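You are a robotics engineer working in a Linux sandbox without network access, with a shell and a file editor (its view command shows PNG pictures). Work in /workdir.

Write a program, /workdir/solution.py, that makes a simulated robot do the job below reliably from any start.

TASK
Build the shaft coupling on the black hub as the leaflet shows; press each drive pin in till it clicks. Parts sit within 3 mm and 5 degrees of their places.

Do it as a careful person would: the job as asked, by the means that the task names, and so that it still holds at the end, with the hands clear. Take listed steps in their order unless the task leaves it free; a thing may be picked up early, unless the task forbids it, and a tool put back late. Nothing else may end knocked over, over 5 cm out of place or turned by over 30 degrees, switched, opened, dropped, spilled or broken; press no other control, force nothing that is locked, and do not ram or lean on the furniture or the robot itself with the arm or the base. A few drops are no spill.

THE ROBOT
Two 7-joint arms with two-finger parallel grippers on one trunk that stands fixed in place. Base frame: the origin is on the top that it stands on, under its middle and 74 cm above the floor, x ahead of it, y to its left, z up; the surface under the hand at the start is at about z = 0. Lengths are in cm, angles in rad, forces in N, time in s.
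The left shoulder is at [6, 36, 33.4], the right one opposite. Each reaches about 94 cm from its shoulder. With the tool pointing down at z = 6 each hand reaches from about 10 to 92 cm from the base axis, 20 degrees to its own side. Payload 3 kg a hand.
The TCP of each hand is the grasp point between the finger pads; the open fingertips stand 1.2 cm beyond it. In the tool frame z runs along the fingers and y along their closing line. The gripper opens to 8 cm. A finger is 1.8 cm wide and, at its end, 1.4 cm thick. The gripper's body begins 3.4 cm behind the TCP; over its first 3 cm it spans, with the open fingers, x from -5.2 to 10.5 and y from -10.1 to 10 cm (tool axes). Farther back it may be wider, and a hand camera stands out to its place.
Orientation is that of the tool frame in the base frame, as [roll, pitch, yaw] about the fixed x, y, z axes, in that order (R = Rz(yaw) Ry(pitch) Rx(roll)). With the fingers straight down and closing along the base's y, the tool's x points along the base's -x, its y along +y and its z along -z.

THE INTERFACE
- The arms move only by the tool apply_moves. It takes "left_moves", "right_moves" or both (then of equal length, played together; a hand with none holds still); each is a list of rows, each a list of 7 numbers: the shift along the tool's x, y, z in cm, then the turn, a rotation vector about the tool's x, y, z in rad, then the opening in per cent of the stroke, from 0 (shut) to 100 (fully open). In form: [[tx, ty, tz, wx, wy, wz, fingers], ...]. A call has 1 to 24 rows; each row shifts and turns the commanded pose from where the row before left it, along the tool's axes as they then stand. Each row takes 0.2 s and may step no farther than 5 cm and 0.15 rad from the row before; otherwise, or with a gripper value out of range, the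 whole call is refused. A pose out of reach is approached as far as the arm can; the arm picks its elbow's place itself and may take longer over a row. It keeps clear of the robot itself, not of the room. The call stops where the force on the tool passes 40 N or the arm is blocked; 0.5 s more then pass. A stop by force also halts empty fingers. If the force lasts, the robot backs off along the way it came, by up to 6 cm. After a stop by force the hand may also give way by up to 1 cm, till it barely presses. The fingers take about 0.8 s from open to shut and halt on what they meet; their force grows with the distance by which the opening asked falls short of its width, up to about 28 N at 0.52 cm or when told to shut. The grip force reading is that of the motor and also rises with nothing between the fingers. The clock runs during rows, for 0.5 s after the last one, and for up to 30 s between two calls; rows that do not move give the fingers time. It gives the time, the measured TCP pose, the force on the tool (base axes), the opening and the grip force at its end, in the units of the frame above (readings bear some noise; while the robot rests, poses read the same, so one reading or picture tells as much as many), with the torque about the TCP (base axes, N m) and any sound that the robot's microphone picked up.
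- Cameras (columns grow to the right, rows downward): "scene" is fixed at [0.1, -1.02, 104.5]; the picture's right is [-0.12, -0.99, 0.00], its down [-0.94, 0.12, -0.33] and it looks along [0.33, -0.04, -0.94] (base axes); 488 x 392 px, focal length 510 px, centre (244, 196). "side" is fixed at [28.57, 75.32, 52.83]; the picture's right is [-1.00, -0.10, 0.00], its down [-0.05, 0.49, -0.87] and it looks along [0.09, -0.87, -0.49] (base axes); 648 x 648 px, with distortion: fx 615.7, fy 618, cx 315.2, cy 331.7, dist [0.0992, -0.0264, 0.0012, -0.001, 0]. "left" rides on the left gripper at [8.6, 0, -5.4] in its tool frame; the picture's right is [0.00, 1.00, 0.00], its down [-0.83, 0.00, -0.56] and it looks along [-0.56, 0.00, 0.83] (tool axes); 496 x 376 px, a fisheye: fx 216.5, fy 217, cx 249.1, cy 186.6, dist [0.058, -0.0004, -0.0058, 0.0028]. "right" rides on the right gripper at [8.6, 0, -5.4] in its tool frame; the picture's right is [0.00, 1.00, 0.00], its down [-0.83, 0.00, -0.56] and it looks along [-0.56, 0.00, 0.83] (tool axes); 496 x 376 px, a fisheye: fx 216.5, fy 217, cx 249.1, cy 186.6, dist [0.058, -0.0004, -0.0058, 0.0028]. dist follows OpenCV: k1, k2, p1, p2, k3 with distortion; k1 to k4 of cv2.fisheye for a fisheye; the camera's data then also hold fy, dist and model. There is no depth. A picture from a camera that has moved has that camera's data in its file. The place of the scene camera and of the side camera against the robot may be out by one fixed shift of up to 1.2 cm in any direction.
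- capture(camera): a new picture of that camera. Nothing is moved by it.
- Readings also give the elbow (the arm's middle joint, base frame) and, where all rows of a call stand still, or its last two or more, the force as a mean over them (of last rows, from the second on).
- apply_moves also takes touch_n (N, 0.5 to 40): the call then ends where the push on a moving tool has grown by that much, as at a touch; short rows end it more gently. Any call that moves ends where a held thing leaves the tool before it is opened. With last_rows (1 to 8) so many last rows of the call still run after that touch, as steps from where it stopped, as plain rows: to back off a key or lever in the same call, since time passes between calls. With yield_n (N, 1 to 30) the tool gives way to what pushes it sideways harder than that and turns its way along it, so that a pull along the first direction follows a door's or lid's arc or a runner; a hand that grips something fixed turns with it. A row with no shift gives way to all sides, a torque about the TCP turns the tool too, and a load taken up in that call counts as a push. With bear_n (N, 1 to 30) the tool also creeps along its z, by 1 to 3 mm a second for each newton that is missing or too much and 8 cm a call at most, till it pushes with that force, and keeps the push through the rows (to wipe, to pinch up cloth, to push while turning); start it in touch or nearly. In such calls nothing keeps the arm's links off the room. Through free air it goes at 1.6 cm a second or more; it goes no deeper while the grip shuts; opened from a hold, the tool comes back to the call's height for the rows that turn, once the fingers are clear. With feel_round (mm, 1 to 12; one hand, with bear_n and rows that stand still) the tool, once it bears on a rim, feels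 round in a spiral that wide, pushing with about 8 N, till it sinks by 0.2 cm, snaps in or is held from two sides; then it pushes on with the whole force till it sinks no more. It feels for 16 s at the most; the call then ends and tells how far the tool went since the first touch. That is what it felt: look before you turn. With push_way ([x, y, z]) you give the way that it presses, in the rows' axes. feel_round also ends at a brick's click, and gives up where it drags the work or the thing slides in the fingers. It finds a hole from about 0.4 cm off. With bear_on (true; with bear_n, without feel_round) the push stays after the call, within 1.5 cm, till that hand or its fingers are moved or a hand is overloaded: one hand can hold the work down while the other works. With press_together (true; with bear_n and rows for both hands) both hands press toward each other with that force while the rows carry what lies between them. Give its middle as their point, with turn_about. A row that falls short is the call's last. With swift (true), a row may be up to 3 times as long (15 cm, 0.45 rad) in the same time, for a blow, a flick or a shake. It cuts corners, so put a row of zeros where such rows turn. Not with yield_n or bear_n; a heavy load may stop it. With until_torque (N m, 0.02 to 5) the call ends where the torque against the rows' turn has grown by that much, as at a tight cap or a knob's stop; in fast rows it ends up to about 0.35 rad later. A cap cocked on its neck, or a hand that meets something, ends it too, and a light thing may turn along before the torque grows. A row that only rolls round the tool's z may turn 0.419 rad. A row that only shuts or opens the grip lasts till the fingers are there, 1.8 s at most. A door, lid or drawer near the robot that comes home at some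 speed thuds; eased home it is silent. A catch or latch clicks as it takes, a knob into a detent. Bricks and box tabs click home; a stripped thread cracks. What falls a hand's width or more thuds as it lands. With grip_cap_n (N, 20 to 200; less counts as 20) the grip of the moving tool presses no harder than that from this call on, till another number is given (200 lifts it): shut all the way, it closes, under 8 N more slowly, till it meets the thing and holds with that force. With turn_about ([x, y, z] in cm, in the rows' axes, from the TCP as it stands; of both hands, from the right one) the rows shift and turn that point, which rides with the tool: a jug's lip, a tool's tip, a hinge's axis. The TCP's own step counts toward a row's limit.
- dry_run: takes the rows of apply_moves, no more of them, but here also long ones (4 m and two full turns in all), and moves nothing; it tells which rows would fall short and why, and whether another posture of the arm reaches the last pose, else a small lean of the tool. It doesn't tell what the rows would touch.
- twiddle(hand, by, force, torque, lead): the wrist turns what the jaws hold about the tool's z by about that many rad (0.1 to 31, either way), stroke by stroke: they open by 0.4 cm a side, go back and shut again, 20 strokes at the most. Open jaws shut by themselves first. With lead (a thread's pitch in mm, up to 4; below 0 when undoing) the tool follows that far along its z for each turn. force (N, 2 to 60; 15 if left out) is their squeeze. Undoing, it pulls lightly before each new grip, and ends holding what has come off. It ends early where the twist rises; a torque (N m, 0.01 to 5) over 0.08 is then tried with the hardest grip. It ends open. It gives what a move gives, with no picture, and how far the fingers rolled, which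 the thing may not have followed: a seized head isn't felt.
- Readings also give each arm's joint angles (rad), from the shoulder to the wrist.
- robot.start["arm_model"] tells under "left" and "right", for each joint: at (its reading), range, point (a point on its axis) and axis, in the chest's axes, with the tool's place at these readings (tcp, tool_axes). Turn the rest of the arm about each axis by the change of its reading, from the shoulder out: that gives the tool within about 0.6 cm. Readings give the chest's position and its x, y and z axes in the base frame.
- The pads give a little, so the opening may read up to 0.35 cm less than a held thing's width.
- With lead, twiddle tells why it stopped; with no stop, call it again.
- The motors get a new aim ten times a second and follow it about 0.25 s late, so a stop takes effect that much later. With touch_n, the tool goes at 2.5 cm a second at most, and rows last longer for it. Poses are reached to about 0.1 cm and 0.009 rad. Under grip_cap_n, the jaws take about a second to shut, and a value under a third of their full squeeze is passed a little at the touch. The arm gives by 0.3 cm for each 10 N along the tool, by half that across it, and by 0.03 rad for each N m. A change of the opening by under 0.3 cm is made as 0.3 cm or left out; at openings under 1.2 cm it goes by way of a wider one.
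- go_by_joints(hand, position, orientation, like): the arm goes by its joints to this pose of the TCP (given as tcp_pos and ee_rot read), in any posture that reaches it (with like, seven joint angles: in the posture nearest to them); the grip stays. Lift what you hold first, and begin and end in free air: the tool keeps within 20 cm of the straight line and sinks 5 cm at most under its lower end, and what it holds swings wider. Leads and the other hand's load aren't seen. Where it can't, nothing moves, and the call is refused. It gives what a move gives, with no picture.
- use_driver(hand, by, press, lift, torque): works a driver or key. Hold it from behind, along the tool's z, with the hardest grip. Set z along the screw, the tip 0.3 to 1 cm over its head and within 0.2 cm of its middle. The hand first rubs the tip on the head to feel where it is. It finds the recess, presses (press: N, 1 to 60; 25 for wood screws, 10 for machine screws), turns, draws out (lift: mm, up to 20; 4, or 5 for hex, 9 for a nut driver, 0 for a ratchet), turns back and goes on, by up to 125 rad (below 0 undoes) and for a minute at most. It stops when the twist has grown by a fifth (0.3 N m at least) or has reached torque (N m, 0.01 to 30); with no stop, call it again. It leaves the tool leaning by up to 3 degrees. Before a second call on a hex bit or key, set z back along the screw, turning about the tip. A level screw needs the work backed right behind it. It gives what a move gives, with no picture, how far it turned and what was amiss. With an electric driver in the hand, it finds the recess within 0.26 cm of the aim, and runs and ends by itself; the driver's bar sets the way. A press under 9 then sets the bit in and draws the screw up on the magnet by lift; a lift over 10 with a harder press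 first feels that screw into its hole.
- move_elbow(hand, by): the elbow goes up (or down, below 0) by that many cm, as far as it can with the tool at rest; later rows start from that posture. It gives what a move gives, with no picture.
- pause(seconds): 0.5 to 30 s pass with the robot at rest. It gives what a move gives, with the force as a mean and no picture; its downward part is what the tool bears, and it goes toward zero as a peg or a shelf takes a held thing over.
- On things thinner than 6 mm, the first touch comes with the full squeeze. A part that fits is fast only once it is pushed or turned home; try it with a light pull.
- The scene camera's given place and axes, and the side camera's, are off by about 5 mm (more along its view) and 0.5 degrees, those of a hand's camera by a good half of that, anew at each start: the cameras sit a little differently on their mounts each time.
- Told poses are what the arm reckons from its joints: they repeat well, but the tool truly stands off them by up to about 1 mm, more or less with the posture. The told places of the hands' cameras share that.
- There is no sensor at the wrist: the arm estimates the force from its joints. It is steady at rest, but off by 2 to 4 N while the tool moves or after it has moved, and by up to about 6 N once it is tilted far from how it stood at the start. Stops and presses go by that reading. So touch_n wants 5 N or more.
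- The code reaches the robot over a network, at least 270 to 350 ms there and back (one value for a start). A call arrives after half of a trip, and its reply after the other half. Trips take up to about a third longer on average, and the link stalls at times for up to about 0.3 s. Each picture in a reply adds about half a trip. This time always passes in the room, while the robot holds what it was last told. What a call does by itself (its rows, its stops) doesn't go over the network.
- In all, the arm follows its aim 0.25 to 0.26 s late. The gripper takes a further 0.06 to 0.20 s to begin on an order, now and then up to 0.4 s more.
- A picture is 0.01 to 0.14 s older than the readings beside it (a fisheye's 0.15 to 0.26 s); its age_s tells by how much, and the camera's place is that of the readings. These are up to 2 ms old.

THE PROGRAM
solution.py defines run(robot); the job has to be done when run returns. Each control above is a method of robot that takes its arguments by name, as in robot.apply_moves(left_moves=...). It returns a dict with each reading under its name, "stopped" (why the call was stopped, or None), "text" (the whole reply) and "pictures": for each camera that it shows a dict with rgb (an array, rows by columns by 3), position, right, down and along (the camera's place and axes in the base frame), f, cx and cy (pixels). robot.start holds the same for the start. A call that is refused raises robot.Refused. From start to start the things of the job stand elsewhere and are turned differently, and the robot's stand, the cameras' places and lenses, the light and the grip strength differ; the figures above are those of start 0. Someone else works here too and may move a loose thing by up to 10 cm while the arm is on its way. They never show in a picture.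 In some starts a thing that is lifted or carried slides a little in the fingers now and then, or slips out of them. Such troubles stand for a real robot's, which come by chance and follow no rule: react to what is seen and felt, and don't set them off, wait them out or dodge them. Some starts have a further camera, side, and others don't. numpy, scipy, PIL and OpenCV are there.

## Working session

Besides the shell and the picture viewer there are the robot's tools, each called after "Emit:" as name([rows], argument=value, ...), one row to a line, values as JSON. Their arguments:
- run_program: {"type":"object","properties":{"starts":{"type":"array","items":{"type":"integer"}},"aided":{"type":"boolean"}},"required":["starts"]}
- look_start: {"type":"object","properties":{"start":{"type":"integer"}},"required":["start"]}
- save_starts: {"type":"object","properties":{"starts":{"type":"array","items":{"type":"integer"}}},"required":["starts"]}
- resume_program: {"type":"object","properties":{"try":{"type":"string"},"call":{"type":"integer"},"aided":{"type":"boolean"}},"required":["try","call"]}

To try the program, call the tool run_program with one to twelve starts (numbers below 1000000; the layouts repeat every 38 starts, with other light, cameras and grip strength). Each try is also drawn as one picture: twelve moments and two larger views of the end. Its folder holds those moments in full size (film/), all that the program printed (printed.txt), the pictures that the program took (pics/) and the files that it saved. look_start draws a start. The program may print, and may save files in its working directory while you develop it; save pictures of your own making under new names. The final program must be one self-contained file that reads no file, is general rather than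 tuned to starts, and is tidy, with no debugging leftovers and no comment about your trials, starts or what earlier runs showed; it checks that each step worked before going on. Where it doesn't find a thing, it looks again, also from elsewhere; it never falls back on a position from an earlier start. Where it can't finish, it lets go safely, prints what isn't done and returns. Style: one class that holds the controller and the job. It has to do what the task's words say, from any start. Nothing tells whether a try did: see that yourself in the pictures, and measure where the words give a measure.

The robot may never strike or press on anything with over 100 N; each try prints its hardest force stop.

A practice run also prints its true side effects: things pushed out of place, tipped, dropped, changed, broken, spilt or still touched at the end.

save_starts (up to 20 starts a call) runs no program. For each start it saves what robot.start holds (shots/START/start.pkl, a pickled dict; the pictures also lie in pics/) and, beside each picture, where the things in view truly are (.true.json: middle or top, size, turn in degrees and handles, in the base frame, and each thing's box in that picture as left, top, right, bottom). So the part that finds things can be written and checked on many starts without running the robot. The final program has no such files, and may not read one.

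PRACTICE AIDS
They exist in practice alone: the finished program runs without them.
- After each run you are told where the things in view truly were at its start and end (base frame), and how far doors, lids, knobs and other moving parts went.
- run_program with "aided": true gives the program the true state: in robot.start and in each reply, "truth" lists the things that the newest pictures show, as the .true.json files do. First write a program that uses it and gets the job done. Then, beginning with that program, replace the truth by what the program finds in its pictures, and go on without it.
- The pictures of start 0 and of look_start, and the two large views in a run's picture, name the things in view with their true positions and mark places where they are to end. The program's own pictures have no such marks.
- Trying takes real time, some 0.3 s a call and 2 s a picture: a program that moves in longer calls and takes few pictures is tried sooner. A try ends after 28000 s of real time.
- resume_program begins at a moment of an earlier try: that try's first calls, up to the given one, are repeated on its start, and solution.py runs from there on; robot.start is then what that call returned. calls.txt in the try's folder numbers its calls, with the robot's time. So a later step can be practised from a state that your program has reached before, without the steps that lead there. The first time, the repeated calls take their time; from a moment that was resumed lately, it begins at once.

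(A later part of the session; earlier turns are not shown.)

Emit:
run_program(starts=[1,2,3,4,5,6,7,8], aided=true)

```text
start 1: the program ran to its end; ended at 136 s after 82 calls; force stops 1, the hardest at 40 N; side effects: none; picture: runs/007_start1/film.png
truly, at the start (base frame, cm): driving hub middle [17.7, 14.2, 2.7], turned -131.0 degrees; brass collar middle [22.3, 45.0, 0.4], turned -109.0 degrees; rubber buffer middle [22.2, -6.0, 1.0], turned 44.0 degrees; brass collar middle [38.6, 24.3, 0.4], turned 124.0 degrees; rubber buffer middle [16.7, -9.5, 1.0], turned 173.0 degrees; brass collar middle [19.7, 32.7, 0.4], turned 80.0 degrees; rubber buffer middle [24.3, -15.9, 1.0], turned 87.0 degrees; brass collar middle [46.4, 21.1, 0.4], turned 45.0 degrees; rubber buffer middle [34.4, 8.0, 1.0], turned -147.0 degrees; brass collar middle [44.6, 48.9, 0.4], turned 83.0 degrees; rubber buffer middle [26.2, -23.8, 1.0], turned 18.0 degrees; brass collar middle [52.1, 43.3, 0.4], turned -101.0 degrees; rubber buffer middle [19.8, -16.5, 1.0], turned -13.0 degrees; nylon spacer middle [43.5, 13.2, 0.5], turned 21.0 degrees; driven hub middle [40.1, -9.2, 2.3], turned -178.0 degrees; drive pin middle [43.6, 35.9, 0.7], turned -126.0 degrees
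truly, at the end (base frame, cm): driving hub middle [17.7, 14.2, 2.7], turned -131.0 degrees; brass collar middle [22.3, 45.0, 0.4], turned -109.0 degrees; rubber buffer middle [31.0, -5.1, 1.0], turned 50.0 degrees; brass collar middle [38.6, 24.2, 0.4], turned 124.0 degrees; rubber buffer middle [16.7, -9.5, 1.0], turned 173.0 degrees; brass collar middle [19.7, 32.7, 0.4], turned 80.0 degrees; rubber buffer middle [24.3, -15.9, 1.0], turned 87.0 degrees; brass collar middle [46.4, 21.0, 0.4], turned 45.0 degrees; rubber buffer middle [34.4, 8.0, 1.0], turned -146.0 degrees; brass collar middle [44.6, 48.9, 0.4], turned 82.0 degrees; rubber buffer middle [26.2, -23.8, 1.0], turned 18.0 degrees; brass collar middle [52.1, 43.3, 0.4], turned -101.0 degrees; rubber buffer middle [19.8, -16.5, 1.0], turned -13.0 degrees; nylon spacer middle [43.5, 13.2, 0.5], turned 21.0 degrees; driven hub middle [40.1, -9.2, 2.3], turned -178.0 degrees; drive pin middle [43.6, 35.9, 0.7], turned -126.0 degrees
 [26.6, -5.5, 1.0]
> PART rubber buffer [34.4  8.   0. ] 30
   MOVED rubber buffer [26.6, -5.5, 1.0] [31.0, -5.1, 1.0] 50.0 50.0
> high 14.9  7.99 0.0 []
> hover 16.7  4.0 0.0 []
> near 18.0  4.0 0.0 []
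> shut 21.6 ([0.05, -0.09, 0.9], 0) 2.48 3.0 []
> up3 23.2 ([0.05, -0.06, 0.96], 0) 2.48 3.2 []
> up10 24.4 ([0.02, -0.1, 0.86], 1) 2.48 3.0 []
> side 25.9 ([0.05, -0.04, 0.89], 0) 2.48 3.3 []
> wait 30.9 ([0.02, -0.08, 0.91], 0) 2.48 2.9 []
> gj 32.8 ([0.1, -0.1, 0.91], 1) 2.48 3.1 []
> gj 34.8 ([0.01, -0.1, 0.95], 1) 2.48 3.2 []
> down 36.3 ([0.11, -0.1, 0.91], 1) 2.48 3.1 []
   MOVED rubber buffer [34.3, 7.9, 2.1] [34.4, 8.0, 1.0] -146.0 -146.0
> left 41.9  3.98 0.1 []
> PART brass collar [38.6 24.3  0. ] 0
> high 45.1  3.98 0.1 []
> hover 47.0  3.98 0.0 []
> near 48.2  3.98 0.1 []
> shut 51.9 ([0.0, -0.09, 0.9], 0) 2.29 39.2 []
> up3 53.4 ([-0.11, -0.08, 0.9], 0) 2.29 38.8 []
> up10 54.6 ([-0.05, -0.01, 0.84], 0) 2.29 38.8 []
> side 56.1 ([-0.0, -0.09, 0.86], 0) 2.29 38.7 []
> wait 61.1 ([-0.01, -0.02, 0.86], 0) 2.29 38.8 []
> gj 63.0 ([0.02, -0.1, 0.9], 0) 2.29 38.7 []
> gj 65.5 ([-0.15, -0.02, 0.79], 0) 2.29 38.9 []
> down 67.2 ([-0.02, -0.08, 0.86], 0) 2.29 38.6 []
   MOVED brass collar [38.6, 24.2, 1.4] [38.6, 24.2, 0.4] 124.0 124.0
> left 73.2  3.8 0.1 []
> PART brass collar [46.4 21.1  0. ] 0
> high 76.5  3.8 0.0 []
> hover 78.3  3.8 0.1 []
> near 79.6  3.8 0.1 []
> shut 83.8 ([-0.01, -0.04, 0.89], 0) 2.25 39.3 []
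> up3 85.3 ([-0.02, -0.07, 0.91], 0) 2.25 38.9 []
> up10 86.5 ([-0.03, 0.02, 0.9], 0) 2.25 38.6 []
> side 88.0 ([-0.08, -0.09, 0.83], 0) 2.25 39.0 []
> wait 93.0 ([-0.01, -0.03, 0.84], 0) 2.25 38.7 []
> gj 95.1 ([0.0, -0.11, 0.87], 0) 2.25 38.8 []
> gj 97.2 ([-0.02, -0.04, 0.85], 1) 2.25 39.2 []
> down 98.7 ([-0.09, -0.0, 0.84], 0) 2.25 38.6 []
   MOVED brass collar [46.5, 21.1, 1.5] [46.4, 21.0, 0.4] 45.0 45.0
> left 104.6  3.85 0.0 []
> PART brass collar [44.6 48.9  0. ] 0
> high 108.1  3.85 0.0 []
> hover 109.9  3.85 0.0 []
> near 111.2  3.85 0.1 []
> shut 115.1 ([-0.05, -0.03, 0.93], 0) 2.29 39.1 []
> up3 116.6 ([-0.06, -0.0, 0.89], 0) 2.29 39.1 []
> up10 117.8 ([-0.03, -0.04, 0.86], 0) 2.29 38.9 []
> side 119.3 ([-0.04, 0.05, 0.86], 0) 2.29 38.9 []
> wait 124.3 ([0.02, 0.01, 0.87], 0) 2.29 38.2 []
> gj 126.3 ([0.0, 0.0, 0.87], 0) 2.29 39.0 []
> gj 128.5 ([0.02, 0.07, 0.92], 0) 2.29 39.4 []
> down 130.1 ([-0.04, 0.02, 0.88], 0) 2.29 38.9 []
   MOVED brass collar [44.6, 48.9, 1.4] [44.6, 48.9, 0.4] 82.0 82.0
> left 135.7  3.89 0.0 []

start 2: the program ran to its end; ended at 35 s after 20 calls; force stops 0; side effects: none; picture: runs/007_start2/film.png
truly, at the start (base frame, cm): driving hub middle [31.7, -9.2, 2.7], turned 89.0 degrees; brass collar middle [32.6, 33.3, 0.4], turned 124.0 degrees; rubber buffer middle [27.7, 11.4, 1.0], turned 174.0 degrees; brass collar middle [31.2, 24.9, 0.4], turned -43.0 degrees; rubber buffer middle [11.0, -18.2, 1.0], turned 119.0 degrees; brass collar middle [39.4, -21.1, 0.4], turned 21.0 degrees; rubber buffer middle [33.0, -19.6, 1.0], turned 37.0 degrees; brass collar middle [19.1, 17.2, 0.4], turned -107.0 degrees; rubber buffer middle [21.2, -10.5, 1.0], turned -68.0 degrees; brass collar middle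 [12.6, -4.0, 0.4], turned 156.0 degrees; rubber buffer middle [24.2, -36.7, 1.0], turned -115.0 degrees; brass collar middle [55.2, 16.3, 0.4], turned -153.0 degrees; rubber buffer middle [53.8, 2.4, 1.0], turned -180.0 degrees; nylon spacer middle [45.2, -3.7, 0.5], turned -19.0 degrees; driven hub middle [42.2, -36.5, 2.3], turned -78.0 degrees; drive pin middle [41.8, 2.5, 0.7], turned -155.0 degrees
truly, at the end (base frame, cm): driving hub middle [31.7, -9.2, 2.7], turned 89.0 degrees; brass collar middle [32.6, 33.3, 0.4], turned 124.0 degrees; rubber buffer middle [27.7, 11.4, 1.0], turned 174.0 degrees; brass collar middle [31.2, 24.9, 0.4], turned -43.0 degrees; rubber buffer middle [11.0, -18.2, 1.0], turned 119.0 degrees; brass collar middle [39.4, -21.1, 0.4], turned 20.0 degrees; rubber buffer middle [33.0, -19.6, 1.0], turned 37.0 degrees; brass collar middle [19.1, 17.2, 0.4], turned -107.0 degrees; rubber buffer middle [21.2, -10.5, 1.0], turned -68.0 degrees; brass collar middle [12.6, -4.0, 0.4], turned 156.0 degrees; rubber buffer middle [24.2, -36.7, 1.0], turned -115.0 degrees; brass collar middle [55.2, 16.3, 0.4], turned -153.0 degrees; rubber buffer middle [53.8, 2.4, 1.0], turned -180.0 degrees; nylon spacer middle [45.2, -3.7, 0.5], turned -19.0 degrees; driven hub middle [42.2, -36.5, 2.3], turned -78.0 degrees; drive pin middle [41.8, 2.5, 0.7], turned -155.0 degrees
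> PART brass collar [ 39.4 -21.1   0. ] 0
> high 5.2  8.0 0.1 []
> hover 7.1  3.88 0.1 []
> near 8.4  3.88 0.1 []
> shut 12.4 ([0.02, -0.09, 0.89], 0) 2.26 41.9 []
> up3 14.2 ([-0.01, -0.07, 0.88], 0) 2.26 42.1 []
> up10 15.5 ([0.07, -0.09, 0.91], 0) 2.26 42.2 []
> side 16.9 ([0.1, -0.1, 0.86], 0) 2.26 41.8 []
> wait 22.0 ([0.09, -0.09, 0.85], 0) 2.26 41.7 []
> gj 24.4 ([0.08, -0.11, 0.82], 0) 2.26 42.5 []
> gj 26.6 ([0.03, -0.04, 0.9], 0) 2.26 41.9 []
> down 28.2 ([0.07, 0.0, 0.91], 0) 2.26 41.8 []
   MOVED brass collar [39.4, -21.1, 1.4] [39.4, -21.1, 0.4] 20.0 20.0
> left 33.9  3.86 0.1 []

start 3: the program ran to its end; ended at 161 s after 96 calls; force stops 0; side effects: none; picture: runs/007_start3/film.png
truly, at the start (base frame, cm): driving hub middle [14.8, 1.9, 2.7], turned -167.0 degrees; brass collar middle [26.4, 5.3, 0.4], turned 146.0 degrees; rubber buffer middle [23.0, 14.9, 1.0], turned -174.0 degrees; brass collar middle [22.9, 24.0, 0.4], turned 43.0 degrees; rubber buffer middle [45.3, -22.0, 1.0], turned 10.0 degrees; brass collar middle [48.4, 25.1, 0.4], turned -17.0 degrees; rubber buffer middle [28.8, -3.1, 1.0], turned 85.0 degrees; brass collar middle [53.1, 10.6, 0.4], turned -104.0 degrees; rubber buffer middle [49.2, -14.7, 1.0], turned 71.0 degrees; brass collar middle [30.1, 34.3, 0.4], turned -14.0 degrees; rubber buffer middle [36.7, -10.4, 1.0], turned -148.0 degrees; brass collar middle [28.1, 14.7, 0.4], turned -76.0 degrees; rubber buffer middle [25.3, -20.3, 1.0], turned -97.0 degrees; nylon spacer middle [45.1, -4.9, 0.5], turned 88.0 degrees; driven hub middle [28.8, -37.3, 2.3], turned 179.0 degrees; drive pin middle [36.2, 38.1, 0.7], turned 143.0 degrees
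truly, at the end (base frame, cm): driving hub middle [14.8, 1.9, 2.7], turned -167.0 degrees; brass collar middle [26.4, 5.3, 0.4], turned 146.0 degrees; rubber buffer middle [23.0, 14.9, 1.0], turned -174.0 degrees; brass collar middle [22.9, 24.0, 0.4], turned 43.0 degrees; rubber buffer middle [45.3, -22.0, 1.0], turned 12.0 degrees; brass collar middle [48.4, 25.1, 0.4], turned -17.0 degrees; rubber buffer middle [28.8, -3.2, 1.0], turned 85.0 degrees; brass collar middle [53.1, 10.6, 0.4], turned -104.0 degrees; rubber buffer middle [49.2, -14.7, 1.0], turned 74.0 degrees; brass collar middle [30.1, 34.3, 0.4], turned -14.0 degrees; rubber buffer middle [37.4, -5.6, 1.0], turned 131.0 degrees; brass collar middle [28.1, 14.7, 0.4], turned -76.0 degrees; rubber buffer middle [25.3, -20.3, 1.0], turned -97.0 degrees; nylon spacer middle [45.1, -4.9, 0.5], turned 88.0 degrees; driven hub middle [28.8, -37.3, 2.3], turned 179.0 degrees; drive pin middle [36.2, 38.1, 0.7], turned 143.0 degrees
 -0.02, 1.01], 0) 1.73 40.3 ['head pan, tilt: [-0.04, 1.161]']
> down 91.0 ([0.0, 0.02, 1.19], 0) 1.73 40.0 ['head pan, tilt: [-0.04, 1.161]']
   MOVED rubber buffer [49.2, -14.7, 1.8] [49.2, -14.7, 1.0] 74.0 74.0
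> left 96.8  4.05 0.1 ['head pan, tilt: [-0.04, 1.161]']
> PART rubber buffer [ 36.7 -10.4   0. ] 30
> high 99.9  4.05 0.0 ['head pan, tilt: [-0.04, 1.161]']
> hover 101.9  4.05 0.1 ['head pan, tilt: [-0.04, 1.161]']
> near 103.2  4.05 0.1 ['head pan, tilt: [-0.04, 1.161]']
> shut 106.4 ([0.01, -0.08, 1.0], 0) 2.01 22.8 ['head pan, tilt: [-0.04, 1.161]', 'stopped in row 4 (right hand): the held thing left the tool; the commanded pose is now the measured one']
> up3 108.0 ([-0.72, 4.02, 3.8], 168) 2.35 0.1 ['head pan, tilt: [-0.04, 1.161]', 'stopped in row 1 (right hand): the held thing left the tool; the commanded pose is now the measured one']
> up10 109.2 ([-0.75, 4.2, 10.95], 180) 2.35 0.0 ['head pan, tilt: [-0.04, 1.161]']
> side 110.7 ([5.27, -1.82, 10.92], 180) 2.35 0.0 ['head pan, tilt: [-0.04, 1.161]']
> wait 115.7 ([5.28, -1.8, 10.88], 180) 2.35 0.0 ['head pan, tilt: [-0.04, 1.161]']
> gj 118.0 ([-1.44, 4.66, 14.02], 180) 2.35 0.1 ['head pan, tilt: [-0.04, 1.161]']
> gj 120.2 ([-0.67, 4.19, 11.02], 180) 2.35 0.1 ['head pan, tilt: [-0.04, 1.161]']
> down 121.7 ([-0.68, 4.23, 2.02], 180) 2.35 0.1 ['head pan, tilt: [-0.04, 1.161]']
   MOVED rubber buffer [37.4, -6.2, 1.0] [37.4, -5.6, 1.0] 128.0 131.0
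> left 127.4  3.94 0.0 ['head pan, tilt: [-0.04, 1.161]']
> PART brass collar [48.4 25.1  0. ] 0
> high 132.7  7.99 0.0 ['head pan, tilt: [-0.04, 1.161]']
> hover 134.5  3.81 0.2 ['head pan, tilt: [-0.04, 1.161]']
> near 135.8  3.81 0.1 ['head pan, tilt: [-0.04, 1.161]']
> shut 139.7 ([-0.01, 0.0, 0.87], 0) 2.24 39.7 ['head pan, tilt: [-0.04, 1.161]']
> up3 141.3 ([-0.02, 0.05, 0.91], 0) 2.24 40.3 ['head pan, tilt: [-0.04, 1.161]']
> up10 142.6 ([0.02, -0.02, 0.88], 0) 2.24 40.5 ['head pan, tilt: [-0.04, 1.161]']
> side 144.0 ([-0.04, 0.02, 0.85], 0) 2.24 39.8 ['head pan, tilt: [-0.04, 1.161]']
> wait 149.0 ([0.04, -0.02, 0.87], 0) 2.24 40.1 ['head pan, tilt: [-0.04, 1.161]']
> gj 150.8 ([-0.02, -0.05, 0.84], 0) 2.24 39.5 ['head pan, tilt: [-0.04, 1.161]']
> gj 152.8 ([0.04, -0.07, 0.93], 0) 2.24 40.2 ['head pan, tilt: [-0.04, 1.161]']
> down 154.3 ([0.03, -0.06, 0.91], 0) 2.24 40.3 ['head pan, tilt: [-0.04, 1.161]']
   MOVED brass collar [48.4, 25.0, 1.4] [48.4, 25.1, 0.4] -17.0 -17.0
> left 160.2  3.84 0.0 ['head pan, tilt: [-0.04, 1.161]']

start 4: the program ran to its end; ended at 99 s after 58 calls; force stops 0; side effects: none; picture: runs/007_start4/film.png
truly, at the start (base frame, cm): driving hub middle [29.0, 5.4, 2.7], turned 32.0 degrees; brass collar middle [51.3, 30.3, 0.4], turned -121.0 degrees; rubber buffer middle [27.4, -8.4, 1.0], turned -62.0 degrees; brass collar middle [45.1, 24.9, 0.4], turned 136.0 degrees; rubber buffer middle [36.3, -33.1, 1.0], turned -114.0 degrees; brass collar middle [50.5, 7.3, 0.4], turned 8.0 degrees; rubber buffer middle [29.8, -28.5, 1.0], turned 3.0 degrees; brass collar middle [24.9, 23.3, 0.4], turned -69.0 degrees; rubber buffer middle [42.1, 2.8, 1.0], turned 0.0 degrees; brass collar middle [30.4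, 35.0, 0.4], turned -28.0 degrees; rubber buffer middle [51.1, -7.0, 1.0], turned -149.0 degrees; brass collar middle [57.9, 27.8, 0.4], turned -135.0 degrees; rubber buffer middle [17.0, -12.2, 1.0], turned 166.0 degrees; nylon spacer middle [42.9, -4.4, 0.5], turned -163.0 degrees; driven hub middle [39.8, -17.3, 2.3], turned -93.0 degrees; drive pin middle [43.5, 39.0, 0.7], turned 7.0 degrees
truly, at the end (base frame, cm): driving hub middle [29.0, 5.4, 2.7], turned 32.0 degrees; brass collar middle [51.3, 30.3, 0.4], turned -121.0 degrees; rubber buffer middle [27.4, -8.3, 1.0], turned -62.0 degrees; brass collar middle [45.1, 24.8, 0.4], turned 135.0 degrees; rubber buffer middle [36.3, -33.1, 1.0], turned -114.0 degrees; brass collar middle [50.5, 7.3, 0.4], turned 8.0 degrees; rubber buffer middle [29.8, -28.5, 1.0], turned 3.0 degrees; brass collar middle [24.9, 23.3, 0.4], turned -69.0 degrees; rubber buffer middle [42.1, 2.9, 1.0], turned 0.0 degrees; brass collar middle [30.4, 35.0, 0.4], turned -28.0 degrees; rubber buffer middle [51.1, -7.0, 1.0], turned -149.0 degrees; brass collar middle [57.9, 27.8, 0.4], turned -135.0 degrees; rubber buffer middle [17.0, -12.2, 1.0], turned 166.0 degrees; nylon spacer middle [42.9, -4.4, 0.5], turned -163.0 degrees; driven hub middle [39.8, -17.3, 2.3], turned -93.0 degrees; drive pin middle [43.5, 39.0, 0.7], turned 7.0 degrees
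> PART rubber buffer [27.4 -8.4  0. ] 0
> high 5.2  7.99 0.1 []
> hover 7.1  4.0 0.0 []
> near 8.3  4.0 0.1 []
> shut 12.3 ([-0.02, 0.04, 1.01], 0) 1.81 34.2 []
> up3 13.8 ([-0.02, 0.12, 0.96], 0) 1.81 34.2 []
> up10 15.1 ([-0.04, 0.09, 0.89], 0) 1.81 34.2 []
> side 16.6 ([-0.05, 0.09, 0.93], 0) 1.81 33.4 []
> wait 21.6 ([0.02, 0.12, 0.93], 0) 1.81 34.3 []
> gj 23.8 ([-0.09, 0.07, 0.98], 0) 1.81 33.9 []
> gj 26.0 ([-0.06, 0.06, 0.95], 0) 1.81 33.6 []
> down 27.5 ([-0.01, 0.12, 0.91], 0) 1.81 33.8 []
   MOVED rubber buffer [27.4, -8.3, 2.1] [27.4, -8.3, 1.0] -62.0 -62.0
> left 33.2  4.02 0.0 []
> PART rubber buffer [42.1  2.8  0. ] 30
> high 37.6  4.02 0.1 []
> hover 39.5  4.02 0.0 []
> near 40.8  4.02 0.1 []
> shut 44.1 ([0.01, 0.1, 1.0], 0) 2.02 20.4 ['stopped in row 3 (right hand): the held thing left the tool; the commanded pose is now the measured one']
> up3 45.7 ([-0.02, 0.12, 0.96], 0) 2.46 3.4 []
> up10 46.9 ([-0.03, 0.09, 0.97], 0) 2.46 4.1 []
> side 48.4 ([0.01, 0.06, 0.93], 0) 2.46 3.7 []
> wait 53.4 ([-0.0, 0.08, 0.96], 0) 2.46 3.5 []
> gj 55.5 ([-0.13, 0.04, 0.96], 0) 2.46 3.7 []
> gj 57.6 ([-0.07, 0.09, 0.95], 0) 2.46 3.2 []
> down 59.1 ([0.01, 0.09, 1.02], 0) 2.46 3.9 []
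   MOVED rubber buffer [42.1, 2.9, 2.0] [42.1, 2.9, 1.0] 0.0 0.0
> left 64.7  3.97 0.1 []
> PART brass collar [45.1 24.9  0. ] 0
> high 70.3  7.99 0.0 []
> hover 72.2  3.89 0.1 []
> near 73.6  3.89 0.1 []
> shut 77.3 ([-0.0, -0.04, 0.9], 0) 2.27 33.4 []
> up3 78.8 ([-0.01, -0.1, 0.9], 0) 2.27 34.3 []
> up10 80.1 ([0.01, -0.08, 0.9], 0) 2.27 34.3 []
> side 81.5 ([0.03, -0.12, 0.93], 0) 2.27 34.5 []
> wait 86.6 ([0.01, -0.03, 0.92], 0) 2.27 33.9 []
> gj 88.7 ([0.06, -0.09, 0.93], 0) 2.27 33.8 []
> gj 90.8 ([-0.02, -0.13, 0.93], 0) 2.27 33.8 []
> down 92.3 ([0.02, -0.12, 0.91], 0) 2.27 34.5 []
   MOVED brass collar [45.1, 24.8, 1.4] [45.1, 24.8, 0.4] 135.0 135.0
> left 97.9  3.86 0.1 []

start 5: the program ran to its end; ended at 223 s after 134 calls; force stops 0; side effects: none; picture: runs/007_start5/film.png
truly, at the start (base frame, cm): driving hub middle [27.0, 12.0, 2.7], turned -90.0 degrees; brass collar middle [17.9, 26.4, 0.4], turned -84.0 degrees; rubber buffer middle [20.8, 1.6, 1.0], turned 155.0 degrees; brass collar middle [28.2, 21.4, 0.4], turned -90.0 degrees; rubber buffer middle [37.8, -3.0, 1.0], turned -47.0 degrees; brass collar middle [47.7, 1.1, 0.4], turned -11.0 degrees; rubber buffer middle [14.9, -7.7, 1.0], turned -60.0 degrees; brass collar middle [43.1, 35.6, 0.4], turned -51.0 degrees; rubber buffer middle [38.7, 23.0, 1.0], turned 63.0 degrees; brass collar middle [43.4, 43.7, 0.4], turned -113.0 degrees; rubber buffer middle [46.7, -4.3, 1.0], turned -84.0 degrees; brass collar middle [44.5, 9.9, 0.4], turned 80.0 degrees; rubber buffer middle [22.4, -22.0, 1.0], turned 179.0 degrees; nylon spacer middle [20.6, 35.6, 0.5], turned -5.0 degrees; driven hub middle [39.7, -20.5, 2.3], turned 121.0 degrees; drive pin middle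 [45.0, 24.1, 0.7], turned -13.0 degrees
truly, at the end (base frame, cm): driving hub middle [27.0, 12.0, 2.7], turned -90.0 degrees; brass collar middle [17.9, 26.4, 0.4], turned -84.0 degrees; rubber buffer middle [20.8, 1.6, 1.0], turned 155.0 degrees; brass collar middle [28.2, 21.4, 0.4], turned -90.0 degrees; rubber buffer middle [37.8, -3.0, 1.0], turned -46.0 degrees; brass collar middle [47.7, 1.1, 0.4], turned -11.0 degrees; rubber buffer middle [14.9, -7.7, 1.0], turned -60.0 degrees; brass collar middle [43.1, 35.6, 0.4], turned -50.0 degrees; rubber buffer middle [38.8, 23.1, 1.0], turned 62.0 degrees; brass collar middle [43.4, 43.7, 0.4], turned -113.0 degrees; rubber buffer middle [46.7, -4.3, 1.0], turned -81.0 degrees; brass collar middle [44.6, 9.9, 0.4], turned 80.0 degrees; rubber buffer middle [22.4, -22.0, 1.0], turned 179.0 degrees; nylon spacer middle [20.6, 35.6, 0.5], turned -5.0 degrees; driven hub middle [39.7, -20.5, 2.3], turned 121.0 degrees; drive pin middle [45.0, 24.1, 0.7], turned -13.0 degrees
0] -82.0 -81.0
> left 99.4  3.94 0.0 []
> PART brass collar [47.7  1.1  0. ] 0
> high 103.1  3.94 0.0 []
> hover 104.9  3.94 0.1 []
> near 106.1  3.94 0.0 []
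> shut 110.0 ([0.04, -0.03, 0.92], 0) 2.28 29.6 []
> up3 111.4 ([0.05, -0.07, 0.88], 0) 2.28 29.4 []
> up10 112.7 ([0.04, -0.01, 0.91], 0) 2.28 30.4 []
> side 114.1 ([0.03, 0.01, 0.88], 0) 2.28 30.2 []
> wait 119.1 ([0.01, -0.06, 0.88], 0) 2.28 29.7 []
> gj 121.2 ([0.07, -0.02, 0.9], 0) 2.28 30.4 []
> gj 123.3 ([0.05, -0.01, 0.91], 0) 2.28 29.6 []
> down 124.7 ([0.07, -0.05, 0.91], 0) 2.26 30.2 []
   MOVED brass collar [47.7, 1.1, 1.4] [47.7, 1.1, 0.4] -11.0 -11.0
> left 130.4  3.87 0.1 []
> PART brass collar [43.1 35.6  0. ] 0
> high 135.2  3.99 0.1 []
> hover 137.1  3.99 0.1 []
> near 138.3  3.99 0.0 []
> shut 141.9 ([0.03, 0.01, 0.94], 0) 2.26 29.9 []
> up3 143.5 ([-0.01, -0.01, 0.9], 0) 2.28 29.8 []
> up10 144.7 ([0.01, 0.02, 0.91], 0) 2.28 29.8 []
> side 146.1 ([0.02, 0.05, 0.86], 0) 2.28 29.5 []
> wait 151.2 ([-0.03, 0.01, 0.86], 0) 2.28 29.1 []
> gj 153.1 ([-0.04, -0.01, 0.92], 0) 2.28 30.6 []
> gj 155.2 ([-0.02, -0.01, 0.88], 0) 2.28 30.0 []
> down 156.6 ([0.02, 0.0, 0.87], 0) 2.28 30.1 []
   MOVED brass collar [43.1, 35.6, 1.4] [43.1, 35.6, 0.4] -50.0 -50.0
> left 162.2  3.89 0.1 []
> PART brass collar [43.4 43.7  0. ] 0
> high 165.3  3.89 0.1 []
> hover 167.2  3.89 0.0 []
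> near 168.3  3.89 0.0 []
> shut 172.2 ([-0.06, 0.0, 0.9], 0) 2.29 30.0 []
> up3 173.7 ([-0.03, -0.01, 0.92], 0) 2.29 30.5 []
> up10 174.9 ([-0.08, -0.01, 0.91], 0) 2.29 29.9 []
> side 176.3 ([-0.1, 0.01, 0.94], 0) 2.29 30.1 []
> wait 181.3 ([-0.02, 0.01, 0.92], 0) 2.29 29.9 []
> gj 183.2 ([-0.08, 0.05, 0.92], 0) 2.29 30.5 []
> gj 185.3 ([-0.12, -0.03, 0.89], 0) 2.29 30.1 []
> down 186.7 ([-0.02, 0.03, 0.93], 0) 2.29 30.1 []
   MOVED brass collar [43.4, 43.7, 1.4] [43.4, 43.7, 0.4] -113.0 -113.0
> left 192.2  3.79 0.1 []
> PART brass collar [44.5  9.9  0. ] 0
> high 195.8  3.79 0.1 []
> hover 197.6  3.79 0.1 []
> near 199.0  3.79 0.0 []
> shut 202.8 ([-0.03, -0.03, 0.93], 0) 2.28 30.3 []
> up3 204.3 ([-0.03, -0.01, 0.87], 0) 2.28 30.5 []
> up10 205.5 ([-0.04, -0.01, 0.95], 0) 2.28 30.0 []
> side 206.9 ([-0.06, 0.01, 0.95], 0) 2.28 29.5 []
> wait 211.9 ([0.01, -0.02, 0.95], 0) 2.28 30.1 []
> gj 213.8 ([-0.03, -0.04, 0.95], 0) 2.28 30.1 []
> gj 215.9 ([-0.08, 0.03, 0.91], 0) 2.28 30.2 []
> down 217.3 ([0.0, 0.0, 0.89], 0) 2.28 30.4 []
   MOVED brass collar [44.5, 9.9, 1.4] [44.6, 9.9, 0.4] 80.0 80.0
> left 222.8  3.89 0.0 []

start 6: the program ran to its end; ended at 131 s after 77 calls; force stops 0; side effects: none; picture: runs/007_start6/film.png
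truly, at the start (base frame, cm): driving hub middle [33.1, 2.4, 2.7], turned -91.0 degrees; brass collar middle [24.6, 23.6, 0.4], turned 71.0 degrees; rubber buffer middle [10.6, -6.2, 1.0], turned -2.0 degrees; brass collar middle [44.1, 19.0, 0.4], turned 40.0 degrees; rubber buffer middle [30.3, -24.1, 1.0], turned 149.0 degrees; brass collar middle [34.2, 36.5, 0.4], turned -174.0 degrees; rubber buffer middle [22.0, -11.1, 1.0], turned -91.0 degrees; brass collar middle [44.4, 29.3, 0.4], turned -103.0 degrees; rubber buffer middle [45.0, -7.2, 1.0], turned 156.0 degrees; brass collar middle [70.1, 27.9, 0.4], turned 5.0 degrees; rubber buffer middle [47.7, -2.2, 1.0], turned 61.0 degrees; brass collar middle [49.9, 27.1, 0.4], turned -2.0 degrees; rubber buffer middle [24.3, -31.0, 1.0], turned -7.0 degrees; nylon spacer middle [46.2, 7.6, 0.5], turned 14.0 degrees; driven hub middle [46.5, -19.7, 2.3], turned -175.0 degrees; drive pin middle [11.4, 13.3, 0.7], turned 116.0 degrees
truly, at the end (base frame, cm): driving hub middle [33.1, 2.4, 2.7], turned -91.0 degrees; brass collar middle [24.6, 23.6, 0.4], turned 71.0 degrees; rubber buffer middle [10.6, -6.2, 1.0], turned -2.0 degrees; brass collar middle [44.1, 19.0, 0.4], turned 41.0 degrees; rubber buffer middle [30.3, -24.1, 1.0], turned 149.0 degrees; brass collar middle [34.2, 36.5, 0.4], turned -174.0 degrees; rubber buffer middle [22.0, -11.1, 1.0], turned -91.0 degrees; brass collar middle [44.4, 29.2, 0.4], turned -103.0 degrees; rubber buffer middle [45.0, -7.2, 1.0], turned 156.0 degrees; brass collar middle [70.1, 27.9, 0.4], turned 5.0 degrees; rubber buffer middle [47.6, -2.2, 1.0], turned 61.0 degrees; brass collar middle [49.9, 27.1, 0.4], turned -1.0 degrees; rubber buffer middle [24.3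, -31.0, 1.0], turned -7.0 degrees; nylon spacer middle [46.2, 7.6, 0.5], turned 14.0 degrees; driven hub middle [46.5, -19.7, 2.3], turned -175.0 degrees; drive pin middle [11.4, 13.3, 0.7], turned 116.0 degrees
> PART rubber buffer [47.7 -2.2  0. ] 0
> high 5.6  8.0 0.1 []
> hover 7.5  4.0 0.0 []
> near 9.5  4.0 0.1 []
> shut 13.6 ([0.06, -0.02, 1.03], 0) 1.74 42.4 []
> up3 15.2 ([0.11, -0.0, 1.01], 0) 1.74 42.1 []
> up10 16.4 ([0.1, 0.02, 0.95], 0) 1.74 42.0 []
> side 17.9 ([0.1, 0.03, 0.99], 0) 1.74 41.4 []
> wait 22.9 ([0.1, 0.04, 0.99], 0) 1.74 42.1 []
> gj 25.2 ([0.06, -0.04, 0.97], 0) 1.74 42.1 []
> gj 27.3 ([0.04, -0.01, 0.95], 0) 1.74 41.6 []
> down 28.7 ([0.07, -0.04, 1.04], 0) 1.74 42.1 []
   MOVED rubber buffer [47.7, -2.2, 2.0] [47.6, -2.2, 1.0] 61.0 61.0
> left 34.6  4.04 0.0 []
> PART brass collar [44.1 19.   0. ] 0
> high 40.6  8.0 0.2 []
> hover 42.5  3.87 0.1 []
> near 43.8  3.87 0.0 []
> shut 47.7 ([-0.03, 0.01, 0.87], 0) 2.26 42.1 []
> up3 49.3 ([-0.07, -0.01, 0.88], 0) 2.26 42.0 []
> up10 50.5 ([-0.0, 0.04, 0.86], 0) 2.26 42.6 []
> side 52.0 ([-0.09, 0.01, 0.9], 0) 2.26 42.3 []
> wait 57.1 ([-0.02, -0.01, 0.88], 0) 2.26 42.1 []
> gj 59.0 ([-0.05, -0.03, 0.84], 0) 2.26 41.4 []
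> gj 61.1 ([-0.07, 0.02, 0.9], 0) 2.26 41.8 []
> down 62.5 ([-0.03, -0.04, 0.87], 0) 2.26 41.7 []
   MOVED brass collar [44.1, 19.0, 1.4] [44.1, 19.0, 0.4] 41.0 41.0
> left 68.3  3.86 0.0 []
> PART brass collar [44.4 29.3  0. ] 0
> high 71.5  3.86 0.1 []
> hover 73.3  3.86 0.1 []
> near 74.6  3.86 0.1 []
> shut 78.5 ([0.0, -0.02, 0.94], 0) 2.25 42.2 []
> up3 80.1 ([0.04, 0.0, 0.92], 0) 2.25 42.4 []
> up10 81.4 ([0.07, -0.05, 0.93], 0) 2.25 42.4 []
> side 83.0 ([0.08, -0.05, 0.99], 0) 2.25 42.4 []
> wait 88.1 ([0.07, 0.01, 0.89], 0) 2.25 41.8 []
> gj 90.1 ([0.14, -0.02, 0.91], 0) 2.25 41.9 []
> gj 92.2 ([0.1, -0.01, 0.92], 0) 2.25 42.2 []
> down 93.6 ([0.09, 0.01, 0.91], 0) 2.25 42.4 []
   MOVED brass collar [44.3, 29.3, 1.4] [44.4, 29.2, 0.4] -103.0 -103.0
> left 99.3  3.85 0.1 []
> PART brass collar [49.9 27.1  0. ] 0
> high 102.4  3.85 0.0 []
> hover 104.3  3.85 0.1 []
> near 105.6  3.85 0.1 []
> shut 109.5 ([-0.02, 0.01, 0.91], 0) 2.3 41.9 []
> up3 111.1 ([-0.03, 0.01, 0.88], 0) 2.3 42.2 []
> up10 112.3 ([-0.02, -0.03, 0.93], 0) 2.3 41.7 []
> side 113.8 ([0.03, 0.03, 0.88], 0) 2.3 41.9 []
> wait 118.8 ([-0.0, -0.0, 0.88], 0) 2.3 41.9 []
> gj 120.9 ([0.04, -0.03, 0.85], 0) 2.3 41.9 []
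> gj 123.0 ([0.02, -0.0, 0.97], 0) 2.29 42.1 []
> down 124.5 ([-0.01, 0.02, 0.95], 0) 2.29 41.6 []
   MOVED brass collar [49.9, 27.1, 1.4] [49.9, 27.1, 0.4] -1.0 -1.0
> left 130.4  3.8 0.1 []

start 7: the program ran to its end; ended at 144 s after 82 calls; force stops 0; side effects: none; picture: runs/007_start7/film.png
truly, at the start (base frame, cm): driving hub middle [31.8, -0.7, 2.7], turned -91.0 degrees; brass collar middle [40.2, 36.5, 0.4], turned -73.0 degrees; rubber buffer middle [49.8, 6.8, 1.0], turned -116.0 degrees; brass collar middle [23.6, 26.6, 0.4], turned 72.0 degrees; rubber buffer middle [43.3, 11.4, 1.0], turned -98.0 degrees; brass collar middle [36.2, 11.8, 0.4], turned 77.0 degrees; rubber buffer middle [32.4, -20.0, 1.0], turned -180.0 degrees; brass collar middle [49.5, 24.3, 0.4], turned -76.0 degrees; rubber buffer middle [16.9, 11.6, 1.0], turned 129.0 degrees; brass collar middle [54.3, 21.7, 0.4], turned 58.0 degrees; rubber buffer middle [34.7, -13.1, 1.0], turned -127.0 degrees; brass collar middle [65.4, 20.0, 0.4], turned -56.0 degrees; rubber buffer middle [29.8, -27.2, 1.0], turned 131.0 degrees; nylon spacer middle [50.8, -6.9, 0.5], turned -161.0 degrees; driven hub middle [47.1, -22.2, 2.3], turned 3.0 degrees; drive pin middle [41.7, -9.9, 0.7], turned 107.0 degrees
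truly, at the end (base frame, cm): driving hub middle [31.8, -0.7, 2.7], turned -91.0 degrees; brass collar middle [40.1, 36.4, 0.4], turned -73.0 degrees; rubber buffer middle [51.8, 12.1, 1.0], turned -107.0 degrees; brass collar middle [23.6, 26.6, 0.4], turned 72.0 degrees; rubber buffer middle [43.3, 11.4, 1.0], turned -98.0 degrees; brass collar middle [36.2, 11.8, 0.4], turned 76.0 degrees; rubber buffer middle [32.4, -20.0, 1.0], turned -180.0 degrees; brass collar middle [49.4, 24.3, 0.4], turned -76.0 degrees; rubber buffer middle [16.9, 11.6, 1.0], turned 129.0 degrees; brass collar middle [54.3, 21.7, 0.4], turned 58.0 degrees; rubber buffer middle [34.7, -13.1, 1.0], turned -127.0 degrees; brass collar middle [65.4, 20.0, 0.4], turned -56.0 degrees; rubber buffer middle [29.8, -27.2, 1.0], turned 131.0 degrees; nylon spacer middle [50.8, -6.9, 0.5], turned -161.0 degrees; driven hub middle [47.1, -22.2, 2.3], turned 3.0 degrees; drive pin middle [41.7, -9.9, 0.7], turned 107.0 degrees
.2, 1.0] [51.8, 12.1, 1.0] -106.0 -107.0
> near 8.3  3.99 0.2 []
> target gone [51.8, 12.1, 1.0]
> PART rubber buffer [43.3 11.4  0. ] 30
> high 15.7  8.01 0.0 []
> hover 18.3  3.99 0.1 []
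> near 19.5  3.99 0.1 []
> shut 23.2 ([0.01, 0.04, 1.02], 0) 2.46 2.2 []
> up3 24.7 ([-0.02, 0.05, 0.95], 0) 2.46 2.6 []
> up10 26.1 ([-0.02, -0.0, 1.02], 0) 2.46 2.9 []
> side 27.6 ([-0.05, 0.03, 1.02], 0) 2.46 2.5 []
> wait 32.6 ([0.02, -0.0, 1.04], 0) 2.46 2.3 []
> gj 34.5 ([0.03, 0.01, 0.99], 0) 2.46 2.8 []
> gj 36.5 ([-0.03, -0.01, 0.98], 0) 2.46 2.9 []
> down 38.0 ([-0.0, 0.06, 0.95], 0) 2.46 2.3 []
   MOVED rubber buffer [43.3, 11.4, 2.1] [43.3, 11.4, 1.0] -98.0 -98.0
> left 43.6  3.96 0.1 []
> PART brass collar [40.2 36.5  0. ] 0
> high 47.2  3.96 0.1 []
> hover 49.1  3.96 0.2 []
> near 50.4  3.96 0.1 []
> shut 54.1 ([0.05, 0.04, 0.96], 0) 2.25 40.7 []
> up3 55.6 ([0.09, -0.0, 0.9], 0) 2.25 40.9 []
> up10 56.9 ([0.06, 0.06, 0.92], 0) 2.25 40.8 []
> side 59.1 ([0.1, 0.01, 0.94], 0) 2.25 41.2 []
> wait 64.9 ([0.13, -0.01, 0.94], 0) 2.25 41.0 []
> gj 66.8 ([0.08, 0.04, 0.96], 0) 2.25 40.5 []
> gj 69.6 ([0.05, 0.01, 0.94], 0) 2.25 41.1 []
> down 71.9 ([0.09, 0.05, 0.97], 0) 2.25 41.3 []
   MOVED brass collar [40.1, 36.5, 1.3] [40.1, 36.4, 0.4] -73.0 -73.0
> left 78.7  3.84 0.1 []
> PART brass collar [36.2 11.8  0. ] 0
> high 82.8  3.84 0.2 []
> hover 84.6  3.84 0.1 []
> near 85.9  3.84 0.0 []
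> shut 89.7 ([-0.02, 0.03, 0.89], 0) 2.25 40.5 []
> up3 91.3 ([0.04, 0.03, 0.86], 0) 2.25 41.1 []
> up10 92.5 ([-0.05, -0.04, 0.91], 0) 2.25 40.9 []
> side 94.0 ([-0.0, 0.08, 0.86], 0) 2.25 41.6 []
> wait 99.0 ([-0.04, 0.04, 0.92], 0) 2.25 41.4 []
> gj 101.2 ([0.0, 0.03, 0.89], 0) 2.25 40.9 []
> gj 103.3 ([-0.0, 0.06, 0.89], 0) 2.25 40.4 []
> down 104.7 ([-0.0, 0.01, 0.9], 0) 2.25 40.9 []
   MOVED brass collar [36.2, 11.8, 1.4] [36.2, 11.8, 0.4] 76.0 76.0
> left 110.4  3.84 0.1 []
> PART brass collar [49.5 24.3  0. ] 0
> high 113.7  3.84 0.1 []
> hover 115.7  3.84 0.0 []
> near 117.0  3.84 0.1 []
> shut 120.9 ([0.01, -0.01, 0.87], 0) 2.25 40.9 []
> up3 122.5 ([0.02, 0.02, 0.88], 0) 2.25 41.8 []
> up10 123.9 ([0.06, -0.02, 0.88], 0) 2.25 41.2 []
> side 126.1 ([0.06, 0.01, 0.88], 0) 2.25 41.4 []
> wait 131.9 ([0.09, 0.02, 0.9], 0) 2.25 41.0 []
> gj 134.0 ([0.03, 0.03, 0.86], 0) 2.25 41.0 []
> gj 136.0 ([0.03, 0.02, 0.91], 0) 2.25 40.5 []
> down 137.5 ([0.1, 0.04, 0.84], 0) 2.25 40.9 []
   MOVED brass collar [49.4, 24.3, 1.5] [49.4, 24.3, 0.4] -76.0 -76.0
> left 143.4  3.84 0.0 []

start 8: the program ran to its end; ended at 133 s after 77 calls; force stops 1, the hardest at 40 N; side effects: none; picture: runs/007_start8/film.png
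truly, at the start (base frame, cm): driving hub middle [20.6, 12.0, 2.7], turned -157.0 degrees; brass collar middle [51.0, 33.9, 0.4], turned -137.0 degrees; rubber buffer middle [38.0, 4.5, 1.0], turned 161.0 degrees; brass collar middle [17.8, 40.4, 0.4], turned -148.0 degrees; rubber buffer middle [26.0, -10.8, 1.0], turned -33.0 degrees; brass collar middle [24.4, 34.5, 0.4], turned 145.0 degrees; rubber buffer middle [27.8, -3.1, 1.0], turned -44.0 degrees; brass collar middle [34.6, 9.4, 0.4], turned -127.0 degrees; rubber buffer middle [15.6, -19.7, 1.0], turned 62.0 degrees; brass collar middle [53.3, 42.5, 0.4], turned 179.0 degrees; rubber buffer middle [51.7, 8.8, 1.0], turned 82.0 degrees; brass collar middle [44.9, 27.3, 0.4], turned -105.0 degrees; rubber buffer middle [45.6, 3.5, 1.0], turned 168.0 degrees; nylon spacer middle [34.6, 17.6, 0.5], turned -91.0 degrees; driven hub middle [41.2, -8.1, 2.3], turned -81.0 degrees; drive pin middle [28.4, 23.9, 0.7], turned 7.0 degrees
truly, at the end (base frame, cm): driving hub middle [20.6, 12.0, 2.7], turned -157.0 degrees; brass collar middle [51.0, 33.9, 0.4], turned -137.0 degrees; rubber buffer middle [38.0, 4.5, 1.0], turned 163.0 degrees; brass collar middle [17.8, 40.4, 0.4], turned -148.0 degrees; rubber buffer middle [26.0, -10.8, 1.0], turned -33.0 degrees; brass collar middle [24.4, 34.5, 0.4], turned 145.0 degrees; rubber buffer middle [27.8, -3.1, 1.0], turned -45.0 degrees; brass collar middle [34.1, 7.9, 0.4], turned -145.0 degrees; rubber buffer middle [15.6, -19.7, 1.0], turned 62.0 degrees; brass collar middle [53.3, 42.5, 0.4], turned 179.0 degrees; rubber buffer middle [51.7, 8.8, 1.0], turned 82.0 degrees; brass collar middle [44.9, 27.3, 0.4], turned -105.0 degrees; rubber buffer middle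 [45.6, 3.5, 1.0], turned 168.0 degrees; nylon spacer middle [34.6, 17.6, 0.5], turned -91.0 degrees; driven hub middle [41.2, -8.1, 2.3], turned -81.0 degrees; drive pin middle [28.4, 23.9, 0.7], turned 7.0 degrees
> PART rubber buffer [38.   4.5  0. ] 0
> high 5.3  8.0 0.1 []
> hover 7.1  4.0 0.0 []
> near 8.4  4.0 0.1 []
> shut 12.4 ([-0.0, 0.03, 0.95], 0) 1.83 30.3 []
> up3 14.0 ([-0.03, 0.01, 0.95], 0) 1.83 29.9 []
> up10 15.3 ([-0.05, 0.08, 0.91], 0) 1.83 29.8 []
> side 16.7 ([0.01, 0.01, 0.92], 0) 1.83 30.4 []
> wait 21.8 ([-0.01, 0.04, 0.91], 0) 1.83 29.9 []
> gj 24.2 ([-0.04, -0.03, 0.91], 0) 1.83 30.2 []
> gj 26.4 ([-0.01, 0.04, 0.97], 0) 1.83 29.8 []
> down 27.9 ([-0.02, 0.05, 0.92], 0) 1.83 30.2 []
   MOVED rubber buffer [38.0, 4.6, 2.1] [38.0, 4.5, 1.0] 162.0 163.0
> left 33.8  4.03 0.0 []
> PART rubber buffer [27.8 -3.1  0. ] 30
> high 37.2  4.03 0.1 []
> hover 39.0  4.03 0.0 []
> near 40.3  4.03 0.1 []
> shut 44.6 ([-0.02, 0.04, 1.01], 0) 2.49 2.3 []
> up3 46.8 ([-0.0, -0.01, 2.29], 0) 2.41 0.0 []
> up10 48.1 ([-0.14, -0.01, 10.95], 0) 2.41 0.1 []
> side 49.5 ([-4.27, 1.61, 10.91], 0) 2.41 0.1 []
> wait 54.6 ([-4.25, 1.6, 10.95], 0) 2.41 0.0 []
> gj 56.8 ([2.02, 2.12, 14.03], 0) 2.41 0.1 []
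> gj 59.1 ([-0.13, -0.04, 11.02], 0) 2.41 0.0 []
> down 60.5 ([0.01, -0.02, 2.04], 0) 2.44 0.4 []
> left 66.8  4.0 0.2 []
> PART brass collar [34.6  9.4  0. ] 0
> high 72.6  8.0 0.0 []
> hover 74.5  3.8 0.0 []
> near 75.8  3.8 0.1 []
> shut 78.9 ([0.64, -1.39, 1.79], 0) 2.61 2.0 ['stopped in row 1 (left hand): the force on the tool passed its limit at 40 N (the readings are from after the stop); the commanded pose is now the measured one']
> up3 81.1 ([0.61, -1.52, 4.69], 0) 0.0 23.0 []
> up10 82.3 ([0.71, -1.69, 11.81], 0) 0.0 23.5 []
> side 83.8 ([6.66, 4.35, 11.74], 0) 0.0 23.6 []
> wait 88.8 ([6.66, 4.35, 11.76], 0) 0.0 23.9 []
> gj 90.8 ([3.53, 1.54, 14.58], 0) 0.0 23.2 []
> gj 92.8 ([0.54, -1.48, 11.61], 0) 0.0 23.5 []
> down 94.3 ([0.5, -1.54, 1.97], 0) 0.0 23.7 []
> left 101.0  3.8 0.0 []
> PART brass collar [44.9 27.3  0. ] 0
> high 104.5  3.8 0.1 []
> hover 106.4  3.8 0.0 []
> near 107.7  3.8 0.0 []
> shut 111.6 ([-0.04, 0.01, 0.93], 0) 2.26 30.1 []
> up3 113.2 ([-0.02, -0.06, 0.92], 0) 2.23 29.6 []
> up10 114.5 ([0.07, 0.02, 0.88], 0) 2.23 29.6 []
> side 116.0 ([-0.01, -0.05, 0.92], 0) 2.23 30.3 []
> wait 121.0 ([0.06, -0.08, 0.93], 0) 2.23 30.0 []
> gj 123.1 ([0.07, -0.07, 0.91], 0) 2.23 30.5 []
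> gj 125.2 ([-0.05, 0.02, 0.98], 0) 2.23 30.1 []
> down 126.7 ([0.02, -0.06, 0.94], 0) 2.23 30.3 []
   MOVED brass collar [44.9, 27.2, 1.4] [44.9, 27.3, 0.4] -105.0 -105.0
> left 132.5  3.83 0.1 []
```

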